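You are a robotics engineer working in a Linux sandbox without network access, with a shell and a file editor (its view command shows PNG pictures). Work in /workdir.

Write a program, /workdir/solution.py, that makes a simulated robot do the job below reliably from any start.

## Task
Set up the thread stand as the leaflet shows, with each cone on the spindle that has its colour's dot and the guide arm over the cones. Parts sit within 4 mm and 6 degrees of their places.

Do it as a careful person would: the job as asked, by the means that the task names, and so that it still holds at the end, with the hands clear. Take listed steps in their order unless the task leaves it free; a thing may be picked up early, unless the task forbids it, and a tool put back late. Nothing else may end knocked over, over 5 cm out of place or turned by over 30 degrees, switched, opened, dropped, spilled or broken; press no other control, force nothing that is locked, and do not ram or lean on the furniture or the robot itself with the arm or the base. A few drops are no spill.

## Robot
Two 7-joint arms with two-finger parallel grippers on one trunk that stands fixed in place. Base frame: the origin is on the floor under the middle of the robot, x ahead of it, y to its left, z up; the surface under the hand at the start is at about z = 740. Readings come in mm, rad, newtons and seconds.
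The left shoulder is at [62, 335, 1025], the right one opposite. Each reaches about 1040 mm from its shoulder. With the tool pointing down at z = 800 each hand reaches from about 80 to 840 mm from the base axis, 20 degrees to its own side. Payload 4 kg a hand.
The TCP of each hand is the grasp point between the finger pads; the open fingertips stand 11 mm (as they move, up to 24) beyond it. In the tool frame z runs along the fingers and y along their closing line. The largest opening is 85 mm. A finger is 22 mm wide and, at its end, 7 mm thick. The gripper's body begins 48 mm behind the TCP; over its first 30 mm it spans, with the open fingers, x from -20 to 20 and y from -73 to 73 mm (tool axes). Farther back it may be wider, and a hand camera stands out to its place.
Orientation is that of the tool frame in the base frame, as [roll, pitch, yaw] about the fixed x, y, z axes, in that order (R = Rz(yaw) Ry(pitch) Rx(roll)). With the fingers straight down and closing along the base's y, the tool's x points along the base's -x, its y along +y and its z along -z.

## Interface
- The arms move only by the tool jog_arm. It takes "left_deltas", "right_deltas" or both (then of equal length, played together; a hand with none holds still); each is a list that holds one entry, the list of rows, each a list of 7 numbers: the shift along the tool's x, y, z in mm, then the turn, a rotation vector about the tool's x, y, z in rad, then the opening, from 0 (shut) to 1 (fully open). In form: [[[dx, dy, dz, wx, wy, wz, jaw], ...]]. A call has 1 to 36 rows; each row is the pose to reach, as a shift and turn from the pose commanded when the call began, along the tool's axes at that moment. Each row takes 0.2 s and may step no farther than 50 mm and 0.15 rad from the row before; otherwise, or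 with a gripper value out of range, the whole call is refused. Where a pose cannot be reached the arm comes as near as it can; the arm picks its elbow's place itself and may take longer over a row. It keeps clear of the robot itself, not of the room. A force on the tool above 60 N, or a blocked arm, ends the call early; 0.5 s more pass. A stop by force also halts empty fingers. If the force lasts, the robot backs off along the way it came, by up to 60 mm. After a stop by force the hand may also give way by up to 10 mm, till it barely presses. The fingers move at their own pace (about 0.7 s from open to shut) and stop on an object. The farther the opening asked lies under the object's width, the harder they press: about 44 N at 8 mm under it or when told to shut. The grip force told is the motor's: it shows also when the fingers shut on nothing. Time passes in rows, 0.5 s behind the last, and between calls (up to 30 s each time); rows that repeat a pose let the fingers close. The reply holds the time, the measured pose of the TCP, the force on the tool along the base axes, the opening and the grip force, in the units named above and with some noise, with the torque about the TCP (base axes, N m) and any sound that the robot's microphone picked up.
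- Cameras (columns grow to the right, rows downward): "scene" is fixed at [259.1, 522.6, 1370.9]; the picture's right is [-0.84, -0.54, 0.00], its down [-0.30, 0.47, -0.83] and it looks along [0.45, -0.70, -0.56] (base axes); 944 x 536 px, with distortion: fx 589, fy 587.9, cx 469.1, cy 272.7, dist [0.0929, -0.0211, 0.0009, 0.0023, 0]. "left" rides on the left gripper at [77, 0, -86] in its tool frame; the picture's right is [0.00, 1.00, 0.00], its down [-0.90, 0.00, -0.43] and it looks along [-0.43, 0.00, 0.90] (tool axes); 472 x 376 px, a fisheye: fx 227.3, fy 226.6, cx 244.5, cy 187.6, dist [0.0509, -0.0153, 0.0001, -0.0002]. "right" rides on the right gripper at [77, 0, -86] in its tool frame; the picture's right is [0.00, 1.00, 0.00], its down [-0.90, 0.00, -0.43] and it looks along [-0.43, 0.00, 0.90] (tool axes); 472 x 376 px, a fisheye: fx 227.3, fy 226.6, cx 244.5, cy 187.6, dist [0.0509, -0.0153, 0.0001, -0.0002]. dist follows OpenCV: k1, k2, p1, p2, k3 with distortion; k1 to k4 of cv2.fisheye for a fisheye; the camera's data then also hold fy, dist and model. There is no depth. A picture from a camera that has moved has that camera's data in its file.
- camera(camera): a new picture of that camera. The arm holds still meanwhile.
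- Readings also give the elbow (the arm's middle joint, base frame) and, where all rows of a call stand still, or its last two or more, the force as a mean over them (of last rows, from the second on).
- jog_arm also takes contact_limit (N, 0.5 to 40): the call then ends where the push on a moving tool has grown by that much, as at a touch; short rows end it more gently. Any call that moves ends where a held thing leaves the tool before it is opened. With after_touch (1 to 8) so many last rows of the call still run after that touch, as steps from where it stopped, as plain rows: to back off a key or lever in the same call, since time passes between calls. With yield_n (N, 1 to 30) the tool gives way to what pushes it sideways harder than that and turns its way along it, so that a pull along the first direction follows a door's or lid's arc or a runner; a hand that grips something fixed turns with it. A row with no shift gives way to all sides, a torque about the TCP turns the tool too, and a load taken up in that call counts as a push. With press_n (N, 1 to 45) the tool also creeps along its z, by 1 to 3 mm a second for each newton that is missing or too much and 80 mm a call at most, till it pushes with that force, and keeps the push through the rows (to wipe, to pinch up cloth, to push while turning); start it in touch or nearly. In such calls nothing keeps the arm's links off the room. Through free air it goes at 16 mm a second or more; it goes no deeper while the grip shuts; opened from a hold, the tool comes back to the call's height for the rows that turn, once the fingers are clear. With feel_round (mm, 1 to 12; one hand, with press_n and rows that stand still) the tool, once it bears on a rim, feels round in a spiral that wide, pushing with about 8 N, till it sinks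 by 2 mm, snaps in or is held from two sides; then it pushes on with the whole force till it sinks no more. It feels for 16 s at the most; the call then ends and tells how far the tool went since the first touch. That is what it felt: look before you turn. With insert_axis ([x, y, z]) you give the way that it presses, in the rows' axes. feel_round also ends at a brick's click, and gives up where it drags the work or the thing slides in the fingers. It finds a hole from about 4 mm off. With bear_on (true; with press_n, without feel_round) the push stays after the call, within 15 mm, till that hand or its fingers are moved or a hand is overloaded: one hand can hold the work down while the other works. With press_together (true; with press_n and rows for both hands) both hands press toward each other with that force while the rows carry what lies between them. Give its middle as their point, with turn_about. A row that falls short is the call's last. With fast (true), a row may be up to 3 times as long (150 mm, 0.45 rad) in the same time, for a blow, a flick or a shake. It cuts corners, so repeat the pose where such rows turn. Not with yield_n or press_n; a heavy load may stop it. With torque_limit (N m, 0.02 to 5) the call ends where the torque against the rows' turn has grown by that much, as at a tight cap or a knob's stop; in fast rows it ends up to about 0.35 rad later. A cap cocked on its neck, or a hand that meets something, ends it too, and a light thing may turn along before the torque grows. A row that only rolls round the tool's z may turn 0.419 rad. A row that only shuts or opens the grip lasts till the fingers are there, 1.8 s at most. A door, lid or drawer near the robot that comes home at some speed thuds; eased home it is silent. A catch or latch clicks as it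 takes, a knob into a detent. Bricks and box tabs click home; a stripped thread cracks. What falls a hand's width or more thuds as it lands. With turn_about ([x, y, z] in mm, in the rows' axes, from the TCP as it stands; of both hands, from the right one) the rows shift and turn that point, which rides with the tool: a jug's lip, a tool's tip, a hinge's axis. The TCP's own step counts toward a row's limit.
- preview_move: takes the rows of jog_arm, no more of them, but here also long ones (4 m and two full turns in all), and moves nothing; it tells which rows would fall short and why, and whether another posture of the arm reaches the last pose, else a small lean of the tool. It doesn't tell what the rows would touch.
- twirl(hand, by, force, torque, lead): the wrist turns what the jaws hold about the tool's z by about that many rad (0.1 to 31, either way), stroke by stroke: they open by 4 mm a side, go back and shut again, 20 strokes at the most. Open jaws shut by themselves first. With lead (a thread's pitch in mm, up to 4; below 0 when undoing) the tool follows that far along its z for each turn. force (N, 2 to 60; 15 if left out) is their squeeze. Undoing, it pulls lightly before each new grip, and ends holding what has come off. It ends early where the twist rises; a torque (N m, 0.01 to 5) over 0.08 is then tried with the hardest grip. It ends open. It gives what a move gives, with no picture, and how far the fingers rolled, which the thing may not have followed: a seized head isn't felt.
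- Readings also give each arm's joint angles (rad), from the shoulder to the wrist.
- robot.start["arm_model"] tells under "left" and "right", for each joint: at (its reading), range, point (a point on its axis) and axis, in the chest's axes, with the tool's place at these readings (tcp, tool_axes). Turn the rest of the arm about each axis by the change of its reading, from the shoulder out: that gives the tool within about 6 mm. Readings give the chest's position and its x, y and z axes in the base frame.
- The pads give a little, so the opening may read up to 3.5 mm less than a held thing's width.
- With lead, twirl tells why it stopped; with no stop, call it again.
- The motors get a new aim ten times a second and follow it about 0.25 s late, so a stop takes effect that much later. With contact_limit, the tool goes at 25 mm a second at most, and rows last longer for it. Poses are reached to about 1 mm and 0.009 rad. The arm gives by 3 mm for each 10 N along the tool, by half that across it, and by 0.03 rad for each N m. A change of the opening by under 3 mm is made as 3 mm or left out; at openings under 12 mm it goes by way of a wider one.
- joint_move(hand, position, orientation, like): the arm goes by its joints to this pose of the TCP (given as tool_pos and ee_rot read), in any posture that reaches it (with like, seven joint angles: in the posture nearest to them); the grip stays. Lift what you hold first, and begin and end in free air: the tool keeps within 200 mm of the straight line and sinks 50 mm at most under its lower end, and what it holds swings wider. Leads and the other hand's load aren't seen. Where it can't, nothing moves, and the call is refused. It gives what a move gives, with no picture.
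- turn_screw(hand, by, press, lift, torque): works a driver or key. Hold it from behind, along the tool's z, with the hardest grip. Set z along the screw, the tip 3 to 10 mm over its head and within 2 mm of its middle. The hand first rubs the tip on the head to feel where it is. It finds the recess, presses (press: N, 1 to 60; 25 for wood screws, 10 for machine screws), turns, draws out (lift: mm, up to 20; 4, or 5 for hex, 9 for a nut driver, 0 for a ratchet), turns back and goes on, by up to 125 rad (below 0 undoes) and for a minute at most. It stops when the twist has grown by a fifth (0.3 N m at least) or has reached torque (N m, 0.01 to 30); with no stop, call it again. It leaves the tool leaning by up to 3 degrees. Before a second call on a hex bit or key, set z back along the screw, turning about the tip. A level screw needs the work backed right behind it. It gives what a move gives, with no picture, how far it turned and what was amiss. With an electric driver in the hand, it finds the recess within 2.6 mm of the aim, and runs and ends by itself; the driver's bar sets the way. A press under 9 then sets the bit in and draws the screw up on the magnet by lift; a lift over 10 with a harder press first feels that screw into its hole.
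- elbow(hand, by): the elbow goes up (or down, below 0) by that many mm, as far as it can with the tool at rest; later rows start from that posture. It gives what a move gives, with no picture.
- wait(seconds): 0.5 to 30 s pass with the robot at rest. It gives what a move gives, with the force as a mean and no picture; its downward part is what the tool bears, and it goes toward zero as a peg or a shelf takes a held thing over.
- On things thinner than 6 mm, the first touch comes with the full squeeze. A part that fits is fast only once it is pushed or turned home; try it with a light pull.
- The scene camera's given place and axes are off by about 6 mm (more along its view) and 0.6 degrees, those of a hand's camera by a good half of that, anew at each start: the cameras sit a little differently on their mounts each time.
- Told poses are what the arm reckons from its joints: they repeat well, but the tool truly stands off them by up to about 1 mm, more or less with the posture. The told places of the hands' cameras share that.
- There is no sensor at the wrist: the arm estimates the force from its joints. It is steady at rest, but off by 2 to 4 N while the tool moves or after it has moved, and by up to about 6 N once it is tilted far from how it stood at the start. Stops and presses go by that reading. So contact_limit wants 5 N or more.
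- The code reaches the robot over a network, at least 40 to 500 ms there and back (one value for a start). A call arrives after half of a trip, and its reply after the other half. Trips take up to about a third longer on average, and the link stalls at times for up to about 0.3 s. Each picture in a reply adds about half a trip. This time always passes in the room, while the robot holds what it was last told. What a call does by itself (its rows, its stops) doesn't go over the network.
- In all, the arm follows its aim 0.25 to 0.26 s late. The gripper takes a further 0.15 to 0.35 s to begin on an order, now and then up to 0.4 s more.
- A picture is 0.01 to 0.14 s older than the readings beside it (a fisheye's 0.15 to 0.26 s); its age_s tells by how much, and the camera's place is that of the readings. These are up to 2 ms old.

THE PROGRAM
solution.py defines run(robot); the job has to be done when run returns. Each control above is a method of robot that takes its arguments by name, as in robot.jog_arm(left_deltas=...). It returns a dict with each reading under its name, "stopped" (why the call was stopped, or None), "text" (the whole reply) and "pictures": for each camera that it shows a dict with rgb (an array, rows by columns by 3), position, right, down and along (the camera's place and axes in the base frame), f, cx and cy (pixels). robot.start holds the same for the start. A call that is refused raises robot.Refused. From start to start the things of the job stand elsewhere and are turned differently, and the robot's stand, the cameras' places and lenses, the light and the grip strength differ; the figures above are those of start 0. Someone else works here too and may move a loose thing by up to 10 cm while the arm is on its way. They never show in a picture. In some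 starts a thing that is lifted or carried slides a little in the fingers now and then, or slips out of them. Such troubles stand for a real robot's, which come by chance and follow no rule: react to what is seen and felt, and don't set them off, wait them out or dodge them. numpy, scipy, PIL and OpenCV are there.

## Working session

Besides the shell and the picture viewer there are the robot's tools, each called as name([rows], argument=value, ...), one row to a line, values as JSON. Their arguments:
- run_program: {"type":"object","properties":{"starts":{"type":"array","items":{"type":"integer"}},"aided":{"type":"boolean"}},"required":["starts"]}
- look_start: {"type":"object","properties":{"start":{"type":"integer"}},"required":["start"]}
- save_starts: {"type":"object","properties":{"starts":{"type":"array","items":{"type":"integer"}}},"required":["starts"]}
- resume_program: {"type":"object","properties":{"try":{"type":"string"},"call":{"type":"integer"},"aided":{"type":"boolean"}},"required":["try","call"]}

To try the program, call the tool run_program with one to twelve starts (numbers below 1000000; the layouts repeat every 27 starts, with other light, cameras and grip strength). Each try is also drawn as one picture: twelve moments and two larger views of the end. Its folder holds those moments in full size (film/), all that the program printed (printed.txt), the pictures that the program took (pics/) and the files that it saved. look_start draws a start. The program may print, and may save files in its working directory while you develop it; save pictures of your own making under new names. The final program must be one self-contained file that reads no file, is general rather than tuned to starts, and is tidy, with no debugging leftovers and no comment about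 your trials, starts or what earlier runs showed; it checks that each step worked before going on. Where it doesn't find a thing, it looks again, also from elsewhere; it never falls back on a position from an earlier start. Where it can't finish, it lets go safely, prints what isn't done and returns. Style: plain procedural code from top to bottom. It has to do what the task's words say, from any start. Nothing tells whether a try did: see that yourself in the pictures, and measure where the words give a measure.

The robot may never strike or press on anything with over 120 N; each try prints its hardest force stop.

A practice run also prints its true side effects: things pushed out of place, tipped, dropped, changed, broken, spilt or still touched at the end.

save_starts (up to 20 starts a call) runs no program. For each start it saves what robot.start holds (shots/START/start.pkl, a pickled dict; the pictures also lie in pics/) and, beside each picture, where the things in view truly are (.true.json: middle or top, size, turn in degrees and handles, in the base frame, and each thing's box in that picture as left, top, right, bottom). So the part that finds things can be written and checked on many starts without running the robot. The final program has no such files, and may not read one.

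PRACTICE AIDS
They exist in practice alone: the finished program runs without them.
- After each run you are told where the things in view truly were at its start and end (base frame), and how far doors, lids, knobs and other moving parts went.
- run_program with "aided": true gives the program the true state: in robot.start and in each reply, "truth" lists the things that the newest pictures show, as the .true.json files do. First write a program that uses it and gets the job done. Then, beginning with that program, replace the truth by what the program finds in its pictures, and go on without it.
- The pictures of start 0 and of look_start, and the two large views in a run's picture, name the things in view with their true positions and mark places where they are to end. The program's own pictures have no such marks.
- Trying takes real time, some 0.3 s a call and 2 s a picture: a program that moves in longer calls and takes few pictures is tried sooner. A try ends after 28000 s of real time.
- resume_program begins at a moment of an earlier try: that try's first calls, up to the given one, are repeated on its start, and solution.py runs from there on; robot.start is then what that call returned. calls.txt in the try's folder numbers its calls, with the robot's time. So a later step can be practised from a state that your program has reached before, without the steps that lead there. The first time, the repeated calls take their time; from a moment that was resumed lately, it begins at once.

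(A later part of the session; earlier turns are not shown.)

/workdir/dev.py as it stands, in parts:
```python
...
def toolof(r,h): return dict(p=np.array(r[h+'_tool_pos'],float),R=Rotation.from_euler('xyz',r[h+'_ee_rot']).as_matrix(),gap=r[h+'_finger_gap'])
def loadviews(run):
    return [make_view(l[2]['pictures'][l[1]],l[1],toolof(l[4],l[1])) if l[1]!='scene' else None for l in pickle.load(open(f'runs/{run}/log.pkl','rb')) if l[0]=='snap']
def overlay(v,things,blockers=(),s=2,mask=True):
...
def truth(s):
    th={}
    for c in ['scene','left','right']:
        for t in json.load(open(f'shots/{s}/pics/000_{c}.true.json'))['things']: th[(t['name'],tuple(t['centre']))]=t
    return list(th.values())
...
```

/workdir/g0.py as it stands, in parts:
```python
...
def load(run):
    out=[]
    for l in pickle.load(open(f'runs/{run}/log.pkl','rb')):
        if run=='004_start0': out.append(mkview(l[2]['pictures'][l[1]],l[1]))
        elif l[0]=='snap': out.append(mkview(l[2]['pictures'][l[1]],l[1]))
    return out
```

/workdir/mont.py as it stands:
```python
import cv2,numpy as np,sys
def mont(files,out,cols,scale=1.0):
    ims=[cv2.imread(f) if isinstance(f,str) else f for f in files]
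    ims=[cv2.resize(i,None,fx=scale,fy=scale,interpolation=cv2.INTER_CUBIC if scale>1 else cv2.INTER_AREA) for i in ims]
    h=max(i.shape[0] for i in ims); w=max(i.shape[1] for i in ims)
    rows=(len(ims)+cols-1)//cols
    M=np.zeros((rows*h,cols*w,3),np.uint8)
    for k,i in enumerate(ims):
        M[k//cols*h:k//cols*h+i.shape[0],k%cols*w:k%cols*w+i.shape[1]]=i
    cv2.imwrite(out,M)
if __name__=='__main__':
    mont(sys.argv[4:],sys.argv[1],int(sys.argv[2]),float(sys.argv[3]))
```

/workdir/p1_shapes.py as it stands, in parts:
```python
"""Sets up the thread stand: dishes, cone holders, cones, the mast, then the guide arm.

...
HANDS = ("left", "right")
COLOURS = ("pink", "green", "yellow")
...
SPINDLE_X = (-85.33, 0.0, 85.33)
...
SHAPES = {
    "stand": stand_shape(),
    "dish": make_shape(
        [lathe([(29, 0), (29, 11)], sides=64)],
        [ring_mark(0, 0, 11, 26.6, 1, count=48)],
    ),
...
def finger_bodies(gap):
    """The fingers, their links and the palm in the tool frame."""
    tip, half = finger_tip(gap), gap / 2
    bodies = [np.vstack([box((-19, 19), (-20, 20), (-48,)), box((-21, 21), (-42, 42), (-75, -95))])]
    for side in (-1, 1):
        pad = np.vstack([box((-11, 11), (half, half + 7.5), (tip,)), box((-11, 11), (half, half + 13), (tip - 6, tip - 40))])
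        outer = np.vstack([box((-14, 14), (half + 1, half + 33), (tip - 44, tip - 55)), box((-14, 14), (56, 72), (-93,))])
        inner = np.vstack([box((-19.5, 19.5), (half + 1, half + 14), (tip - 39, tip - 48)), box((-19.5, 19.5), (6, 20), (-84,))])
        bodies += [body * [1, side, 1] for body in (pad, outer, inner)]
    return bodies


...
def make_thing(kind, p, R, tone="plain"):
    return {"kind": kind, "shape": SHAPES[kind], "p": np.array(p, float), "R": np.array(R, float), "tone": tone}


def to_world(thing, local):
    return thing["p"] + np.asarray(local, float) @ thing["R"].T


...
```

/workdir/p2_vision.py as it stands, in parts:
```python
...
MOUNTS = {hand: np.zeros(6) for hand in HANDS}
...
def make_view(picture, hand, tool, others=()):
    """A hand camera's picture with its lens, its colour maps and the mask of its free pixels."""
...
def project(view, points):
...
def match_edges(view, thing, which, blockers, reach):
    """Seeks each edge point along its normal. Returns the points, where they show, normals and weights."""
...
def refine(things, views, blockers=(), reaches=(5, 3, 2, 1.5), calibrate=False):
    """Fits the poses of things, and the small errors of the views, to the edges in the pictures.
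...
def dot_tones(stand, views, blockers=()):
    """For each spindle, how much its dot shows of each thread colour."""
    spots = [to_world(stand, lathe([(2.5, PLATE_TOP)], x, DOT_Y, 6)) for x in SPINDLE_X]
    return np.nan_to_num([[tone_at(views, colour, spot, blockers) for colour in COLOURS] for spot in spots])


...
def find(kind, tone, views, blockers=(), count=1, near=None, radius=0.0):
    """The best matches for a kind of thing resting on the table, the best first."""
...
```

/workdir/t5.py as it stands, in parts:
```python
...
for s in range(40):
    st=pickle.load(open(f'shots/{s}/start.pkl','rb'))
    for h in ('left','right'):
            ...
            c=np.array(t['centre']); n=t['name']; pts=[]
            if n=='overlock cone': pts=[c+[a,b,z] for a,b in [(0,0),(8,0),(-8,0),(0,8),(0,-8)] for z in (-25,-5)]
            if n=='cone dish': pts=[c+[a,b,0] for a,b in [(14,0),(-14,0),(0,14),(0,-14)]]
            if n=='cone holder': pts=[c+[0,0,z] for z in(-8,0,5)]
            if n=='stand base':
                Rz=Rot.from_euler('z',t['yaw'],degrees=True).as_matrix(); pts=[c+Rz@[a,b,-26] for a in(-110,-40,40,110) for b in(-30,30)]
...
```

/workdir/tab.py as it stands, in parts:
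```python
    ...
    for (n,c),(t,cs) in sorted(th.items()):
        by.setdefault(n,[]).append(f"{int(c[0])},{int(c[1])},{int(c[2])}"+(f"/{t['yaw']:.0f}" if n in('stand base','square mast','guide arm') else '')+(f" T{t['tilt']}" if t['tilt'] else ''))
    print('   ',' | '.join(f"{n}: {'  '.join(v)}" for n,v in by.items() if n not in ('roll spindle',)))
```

View /workdir/v/a.png

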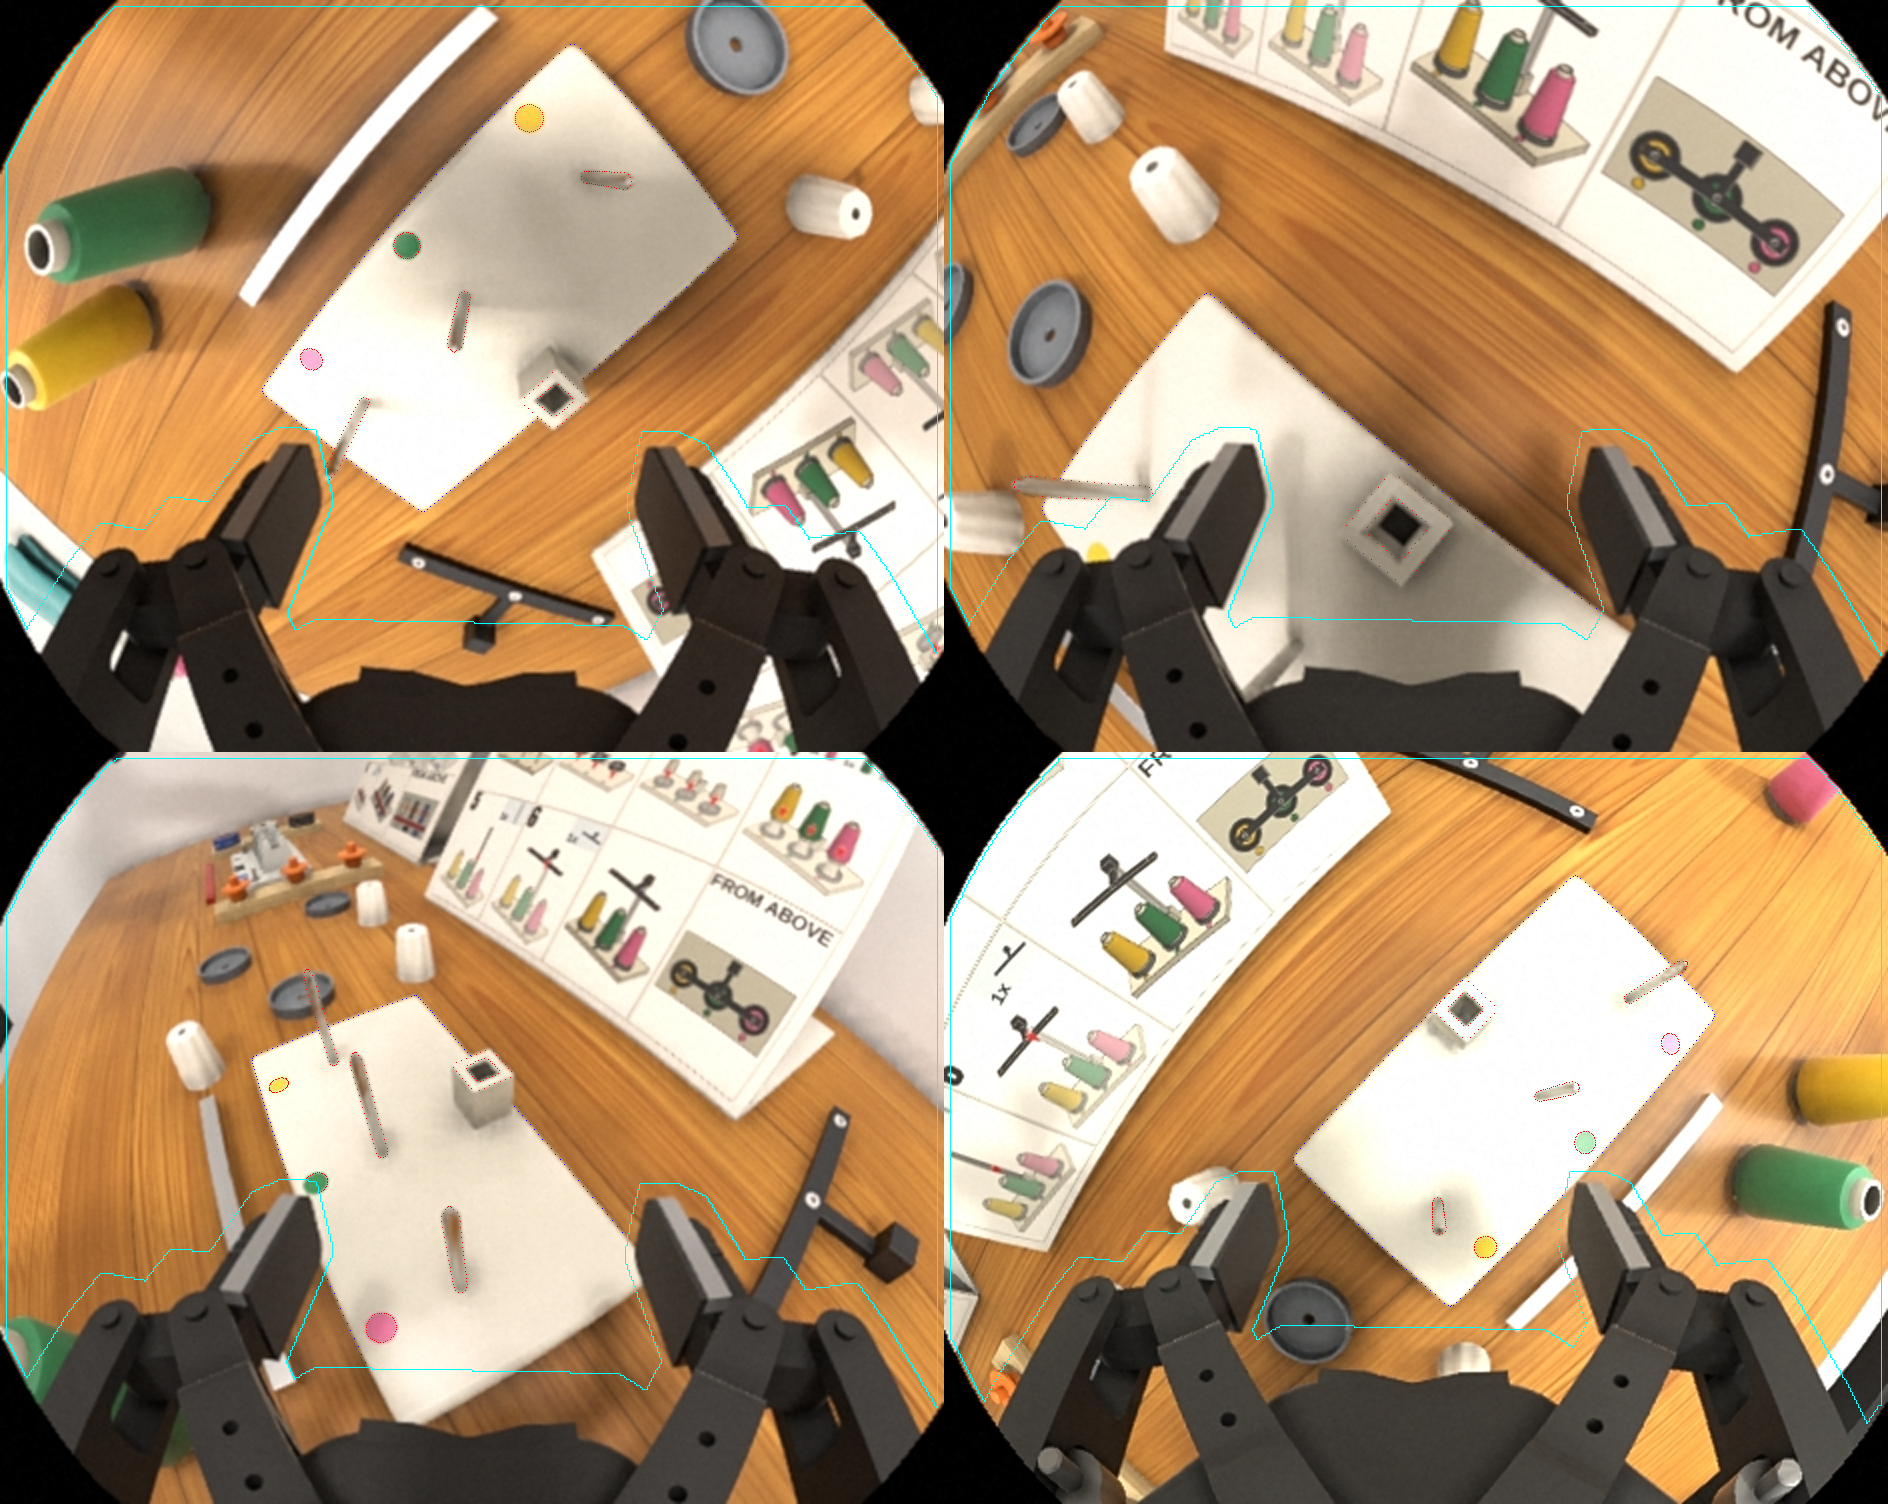

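```bash
cd /workdir; sed -i 's/box((-19, 19), (-20, 20), (-48,)), box((-21, 21), (-42, 42), (-75, -95))/box((-14, 14), (-20, 20), (-49,)), box((-21, 21), (-42, 42), (-75, -95))/' p1_shapes.py
cat > t7.py <<'E'
from dev import *
M,p,R=pickle.load(open('m0.pkl','rb')); MOUNTS.update(M)
V=loadviews('005_start0'); idx=list(range(14))+[23,25,28,33,34,35,36]
vs=[V[i] for i in idx]
for v in vs: v['slack']=np.array([1,1,1,.15,.15,.15])
full=SHAPES['stand']; mk=full['marks']; Z=np.zeros((0,16))
def part(name,outline,marks,slack):
    t=make_thing('stand',p,R); t['shape']=dict(full,outline=outline,marks=marks,planes=[]); t['name']=name; t['slack']=np.array(slack+[1e-3]*3); t['pivot']=dict(p=p.copy(),R=R.copy()); return t
o=full['outline']
T=[part('+x',o[o[:,0]>125],Z,[2,1e-3,1e-3]),part('-x',o[o[:,0]<-125],Z,[2,1e-3,1e-3]),part('+y',o[o[:,1]>63],Z,[1e-3,2,1e-3]),part('-y',o[o[:,1]<-63],Z,[1e-3,2,1e-3])]
T+=[part('dot%d'%i,Z,mk[40*i:40*i+40],[1e-3,1e-3,1e-3]) for i in range(3)]
T+=[part('sockout',Z,mk[120:148],[2,2,2]),part('sockin',Z,mk[148:176],[2,2,2])]
pins=mk[176:]
T+=[part('pin%d'%i,Z,pins[np.abs(pins[:,0]-x)<10],[2,2,2]) for i,x in enumerate(SPINDLE_X)]
blk=make_thing('stand',p,R)
import __main__
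_in=in_sight
def in_sight(view,points,blockers,margin=2.0): return _in(view,points,[blk],-0.7)
import dev; dev.in_sight=in_sight
refine(T,vs,reaches=(3,2,1.5,1.5))
for t in T:
    e=[]
    for v in vs:
        for w in('outline','marks'):
            l,q,n,wt=match_edges(v,t,w,[],1.5); P=to_world(t,l); e+=list((((q-project(v,P))*n).sum(1)*np.linalg.norm(P-v['p'],axis=1)/227)[wt>.5])
    print(t['name'],(t['p']-p)@R,round(t['fit'],2),len(e),'bias mm',np.round(np.median(e),2),'mad',np.round(np.median(np.abs(e-np.median(e))),2))
E
python3 t7.py
cat > t8.py <<'E'
from dev import *
import sys
NAME={'stand':'stand base','dish':'cone dish','holder':'cone holder','cone':'overlock cone','mast':'square mast','guide':'guide arm'}
for s in range(int(sys.argv[1]),int(sys.argv[2])):
    st=pickle.load(open(f'shots/{s}/start.pkl','rb')); T=truth(s); t0=time.time()
    vs=[make_view(st['pictures'][h],h,toolof(st,h)) for h in HANDS]
    for v in vs: v['slack']=np.array([4,4,4,.3,.3,.3])
    out=[];W=[]
    for kind,tone,n in [('cone',c,1) for c in COLOURS]+[('stand','plain',1),('guide','plain',1),('mast','plain',1),('dish','plain',3),('holder','plain',3)]:
        F=find(kind,tone,vs,W,n); W+=F
        for f in F:
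            c=to_world(f,[0,-30,0]) if kind=='guide' else f['p']
            d=min([np.linalg.norm(c[:2]-t['centre'][:2]) for t in T if t['name']==NAME[kind]]+[999])
            out.append(f"{kind[0]}{'!' if d>15 else ''}{d:.0f}/{f['score']:.1f}/{f['fit']:.1f}"[:14].replace('/0.','/.'))
            if kind=='stand': out.append(''.join(COLOURS[i][0] for i in dot_tones(f,vs).argmax(1)))
        out+=['--']*(n-len(F))
    print(s,' '.join(out),round(time.time()-t0,1))
E
python3 t8.py 0 27
```

```text
+x [ 0.11 -0.   -0.  ] 0.99 542 bias mm -0.02 mad 0.18
-x [ 0.02 -0.   -0.  ] 0.99 475 bias mm -0.01 mad 0.15
+y [ 0.    0.19 -0.  ] 0.99 1065 bias mm -0.02 mad 0.17
-y [ 0.    0.27 -0.  ] 1.0 957 bias mm -0.0 mad 0.13
dot0 [-0. -0.  0.] 1.0 654 bias mm 0.03 mad 0.11
dot1 [-0. -0.  0.] 1.0 679 bias mm 0.05 mad 0.13
dot2 [0. 0. 0.] 1.0 585 bias mm 0.02 mad 0.17
sockout [-0.02  0.02  0.1 ] 0.86 466 bias mm 0.04 mad 0.13
sockin [ 0.26  0.   -0.63] 0.81 574 bias mm -0.47 mad 0.31
pin0 [-0.01  0.23  0.4 ] 0.85 683 bias mm -0.06 mad 0.16
pin1 [0.   0.18 0.32] 0.94 725 bias mm -0.12 mad 0.2
pin2 [0.11 0.17 0.48] 0.79 605 bias mm -0.19 mad 0.21
0 c9/.7/.9 -- -- s6/.9/1.0 pgp -- m8/.8/.7 d4/.9/.9 d5/.8/.9 d4/.8/.9 h5/.9/1.0 h10/.9/.9 h5/.9/.8 2.9
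1 c9/.8/1.0 -- -- s5/.9/1.0 ygp g6/.6/1.0 m8/.9/.8 d5/.9/.8 d7/.8/.8 d5/.7/.8 h9/.9/1.0 h7/.9/1.0 h8/.8/.9 3.1
2 c4/.9/.9 -- c11/.4/.7 s2/.8/.9 ppp -- m10/.8/.3 d3/.8/.9 d4/.7/.9 d1/.7/.9 h4/.9/1.0 h2/.9/.9 -- 3.1
3 c3/.9/.9 -- -- s3/.9/1.0 ygp g1/.7/.9 m1/1.0/1.0 d2/.9/.9 d0/.9/.9 d6/.7/.8 h6/.9/1.0 h6/.9/1.0 h4/.9/.9 3.1
4 c4/.8/.9 -- -- s1/.9/1.0 ygp -- m1/1.0/.8 d2/.9/.9 d4/.8/.9 d1/.7/.8 h3/.9/1.0 h2/.9/1.0 h3/.9/.9 3.2
5 c6/.9/.8 -- -- s2/.9/1.0 ppp g4/.6/1.0 m3/.9/.8 d6/.9/.8 d5/.9/.8 d5/.9/.8 h4/.9/.9 h3/.9/.8 h6/.8/.9 3.2
6 c4/.8/.9 -- -- s3/.9/1.0 pgp g3/.6/1.0 m11/.9/.5 d2/.9/.8 d1/.9/.8 d3/.8/.8 h4/.9/.9 h2/.9/.9 h7/.9/.9 3.1
7 c6/.9/.9 -- -- s2/.9/1.0 pyp -- m6/1.0/.8 d7/.9/.8 d9/.9/.8 d10/.7/.8 h8/.9/1.0 h11/.8/1.0 h6/.9/.9 3.1
8 c3/.9/.8 -- c9/.4/.6 s!660/.5/.3 ppp -- m2/1.0/.9 d8/.9/.9 d4/.9/.8 d4/.8/.8 h5/.9/.8 h4/.9/.7 h6/.7/.9 3.1
9 c2/.9/1.0 -- -- s1/.9/1.0 ygp g2/.6/1.0 m1/1.0/1.0 d4/.9/.9 d0/.9/.9 d1/.8/.9 h2/.9/1.0 h1/.9/1.0 h3/.9/.9 3.2
10 c4/.9/1.0 -- -- s4/.9/.9 ygp g3/.4/.8 m7/1.0/.9 d3/.9/.9 d5/.8/.9 d3/.8/.9 h3/.9/1.0 h4/.9/.9 h3/.9/.8 3.2
11 c4/.9/1.0 -- -- s1/.9/.9 ygp g4/.4/.9 m2/.9/1.0 d6/.9/.9 d3/.8/.8 d!197/.5/.3 h6/.9/1.0 h2/.9/1.0 h4/.8/.8 3.1
12 c2/.9/.9 -- -- s2/.9/1.0 ygp g2/.5/1.0 m7/.8/.4 d7/.8/.9 d3/.7/.8 d3/.6/.9 h3/1.0/.9 h2/.9/.8 -- 3.0
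13 c4/.9/1.0 -- -- s2/.9/1.0 ygp g4/.7/1.0 m1/1.0/.7 d2/.8/.9 d6/.8/.9 d4/.8/.9 h4/.9/1.0 h4/.9/.9 -- 3.1
14 c6/.9/.9 -- c!19/.4/.5 s4/.9/1.0 ygp g6/.5/1.0 m10/1.0/.7 d4/.9/.8 d4/.7/.8 d5/.7/.8 h13/.9/1.0 h5/.9/.9 h8/.8/1.0 3.2
15 c4/.9/.9 -- c8/.5/.6 s5/.9/.8 ygp g3/.6/1.0 m4/1.0/.8 d6/.9/.9 d5/.8/.8 d7/.8/.8 h8/.9/1.0 h5/.9/.9 h5/.9/.9 3.1
16 c4/.9/.9 -- c!24/.4/.7 s1/.9/1.0 yyp -- m3/1.0/.7 d3/.8/.9 d3/.8/.8 d5/.8/.9 h2/.9/1.0 h6/.9/1.0 h3/.9/.9 3.1
17 c3/.9/.9 -- -- s5/.9/1.0 pyp g4/.5/1.0 m8/.9/.4 d6/.8/.8 d6/.7/.8 d4/.7/.7 h8/.9/1.0 h5/.9/.9 h10/.8/.9 3.0
18 c4/.9/.8 -- c11/.4/.7 s3/.9/.9 ygp g7/.5/.9 m3/1.0/1.0 d2/.8/.9 d1/.8/.8 d3/.8/.8 h6/.9/1.0 h3/.9/1.0 h3/.9/.9 3.0
19 c1/.8/.9 -- -- s10/.8/.3 ppp -- m8/.8/.7 d2/.9/.9 d3/.8/.8 d5/.6/.9 h4/.9/1.0 h4/.9/1.0 -- 3.1
20 c5/.8/.8 -- -- s3/.9/1.0 ygp g6/.5/1.0 m3/1.0/.7 d4/.9/.9 d5/.8/.9 d6/.8/.8 h!21/.8/1.0 h6/.9/.9 h!419/.5/.7 3.0
21 c1/.9/.9 -- -- s1/.9/1.0 ygp g2/.7/.9 m4/1.0/.6 d5/.9/.9 d2/.9/.9 d2/.9/.8 h3/1.0/1.0 h2/.9/1.0 h4/.9/1.0 3.1
22 c1/.8/.9 -- c8/.4/.8 s8/.6/.2 ppp g1/.6/1.0 m2/1.0/.8 d6/.9/.9 d0/.9/.8 d7/.7/.9 h1/.9/1.0 h2/.9/.9 h5/.7/1.0 3.0
23 c4/.8/.9 -- -- s2/.8/.9 ygp g4/.6/1.0 m1/1.0/.9 d2/.8/.9 d5/.8/.9 d4/.7/.9 h7/.8/1.0 h5/.9/.8 h5/.7/.8 3.0
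24 c2/.9/1.0 -- -- s5/.9/.9 ppp g7/.5/1.0 m7/1.0/.9 d4/.8/.9 d3/.8/.9 d4/.7/.9 h5/.9/1.0 h6/.9/1.0 -- 3.2
25 c7/.8/.9 -- -- s1/.9/.3 ppp g6/.5/1.0 m!673/.5/.6 d3/.9/.9 d5/.8/.9 d4/.7/.9 h6/.9/1.0 h6/.9/1.0 -- 3.2
26 c3/.9/.9 -- -- s1/.9/1.0 ppp -- m6/1.0/.9 d4/.9/.9 d4/.9/.8 d5/.7/.8 h2/.9/1.0 h1/.8/.9 h1/.9/.8 3.0
```

```bash
cd /workdir; cat > t9.py <<'E'
from dev import *
import sys
def tm(v):
    m=v['maps']; col=dict(pink=(200,100,255),green=(0,200,0),yellow=(0,255,255),wood=(30,60,110),plain=(255,255,255))
    return sum(m[k][...,None]*np.array(c) for k,c in col.items()).clip(0,255).astype(np.uint8)
if __name__=='__main__':
  ims=[]
  for s,h in [(0,'right'),(3,'right'),(5,'right'),(7,'left')]:
    st=pickle.load(open(f'shots/{s}/start.pkl','rb')); v=make_view(st['pictures'][h],h,toolof(st,h))
    ims+=[overlay(v,[],s=1),tm(v)]
    if s==0: print(v['image'][160,232:262].astype(int).tolist()); print(v['image'][160,172:192].astype(int).tolist())
  mont(ims,'v/a.png',4)
E
python3 t9.py
```

```text
[[189, 131, 75], [188, 130, 75], [188, 131, 77], [186, 129, 76], [184, 129, 77], [180, 129, 80], [172, 133, 87], [157, 136, 93], [138, 139, 99], [120, 137, 97], [110, 135, 94], [97, 129, 89], [89, 123, 83], [84, 119, 79], [78, 113, 73], [76, 112, 73], [74, 110, 71], [72, 110, 70], [71, 109, 69], [68, 107, 67], [65, 104, 65], [63, 101, 63], [61, 97, 61], [56, 90, 56], [55, 89, 55], [55, 90, 56], [53, 86, 54], [53, 84, 53], [52, 82, 52], [49, 78, 48]]
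[[225, 153, 81], [222, 151, 80], [221, 153, 81], [222, 153, 81], [222, 151, 81], [220, 149, 80], [218, 148, 79], [217, 149, 78], [218, 153, 78], [228, 167, 82], [249, 195, 96], [255, 202, 92], [252, 201, 83], [251, 200, 77], [249, 199, 72], [249, 198, 68], [244, 192, 62], [239, 189, 59], [238, 187, 56], [236, 184, 55]]
```

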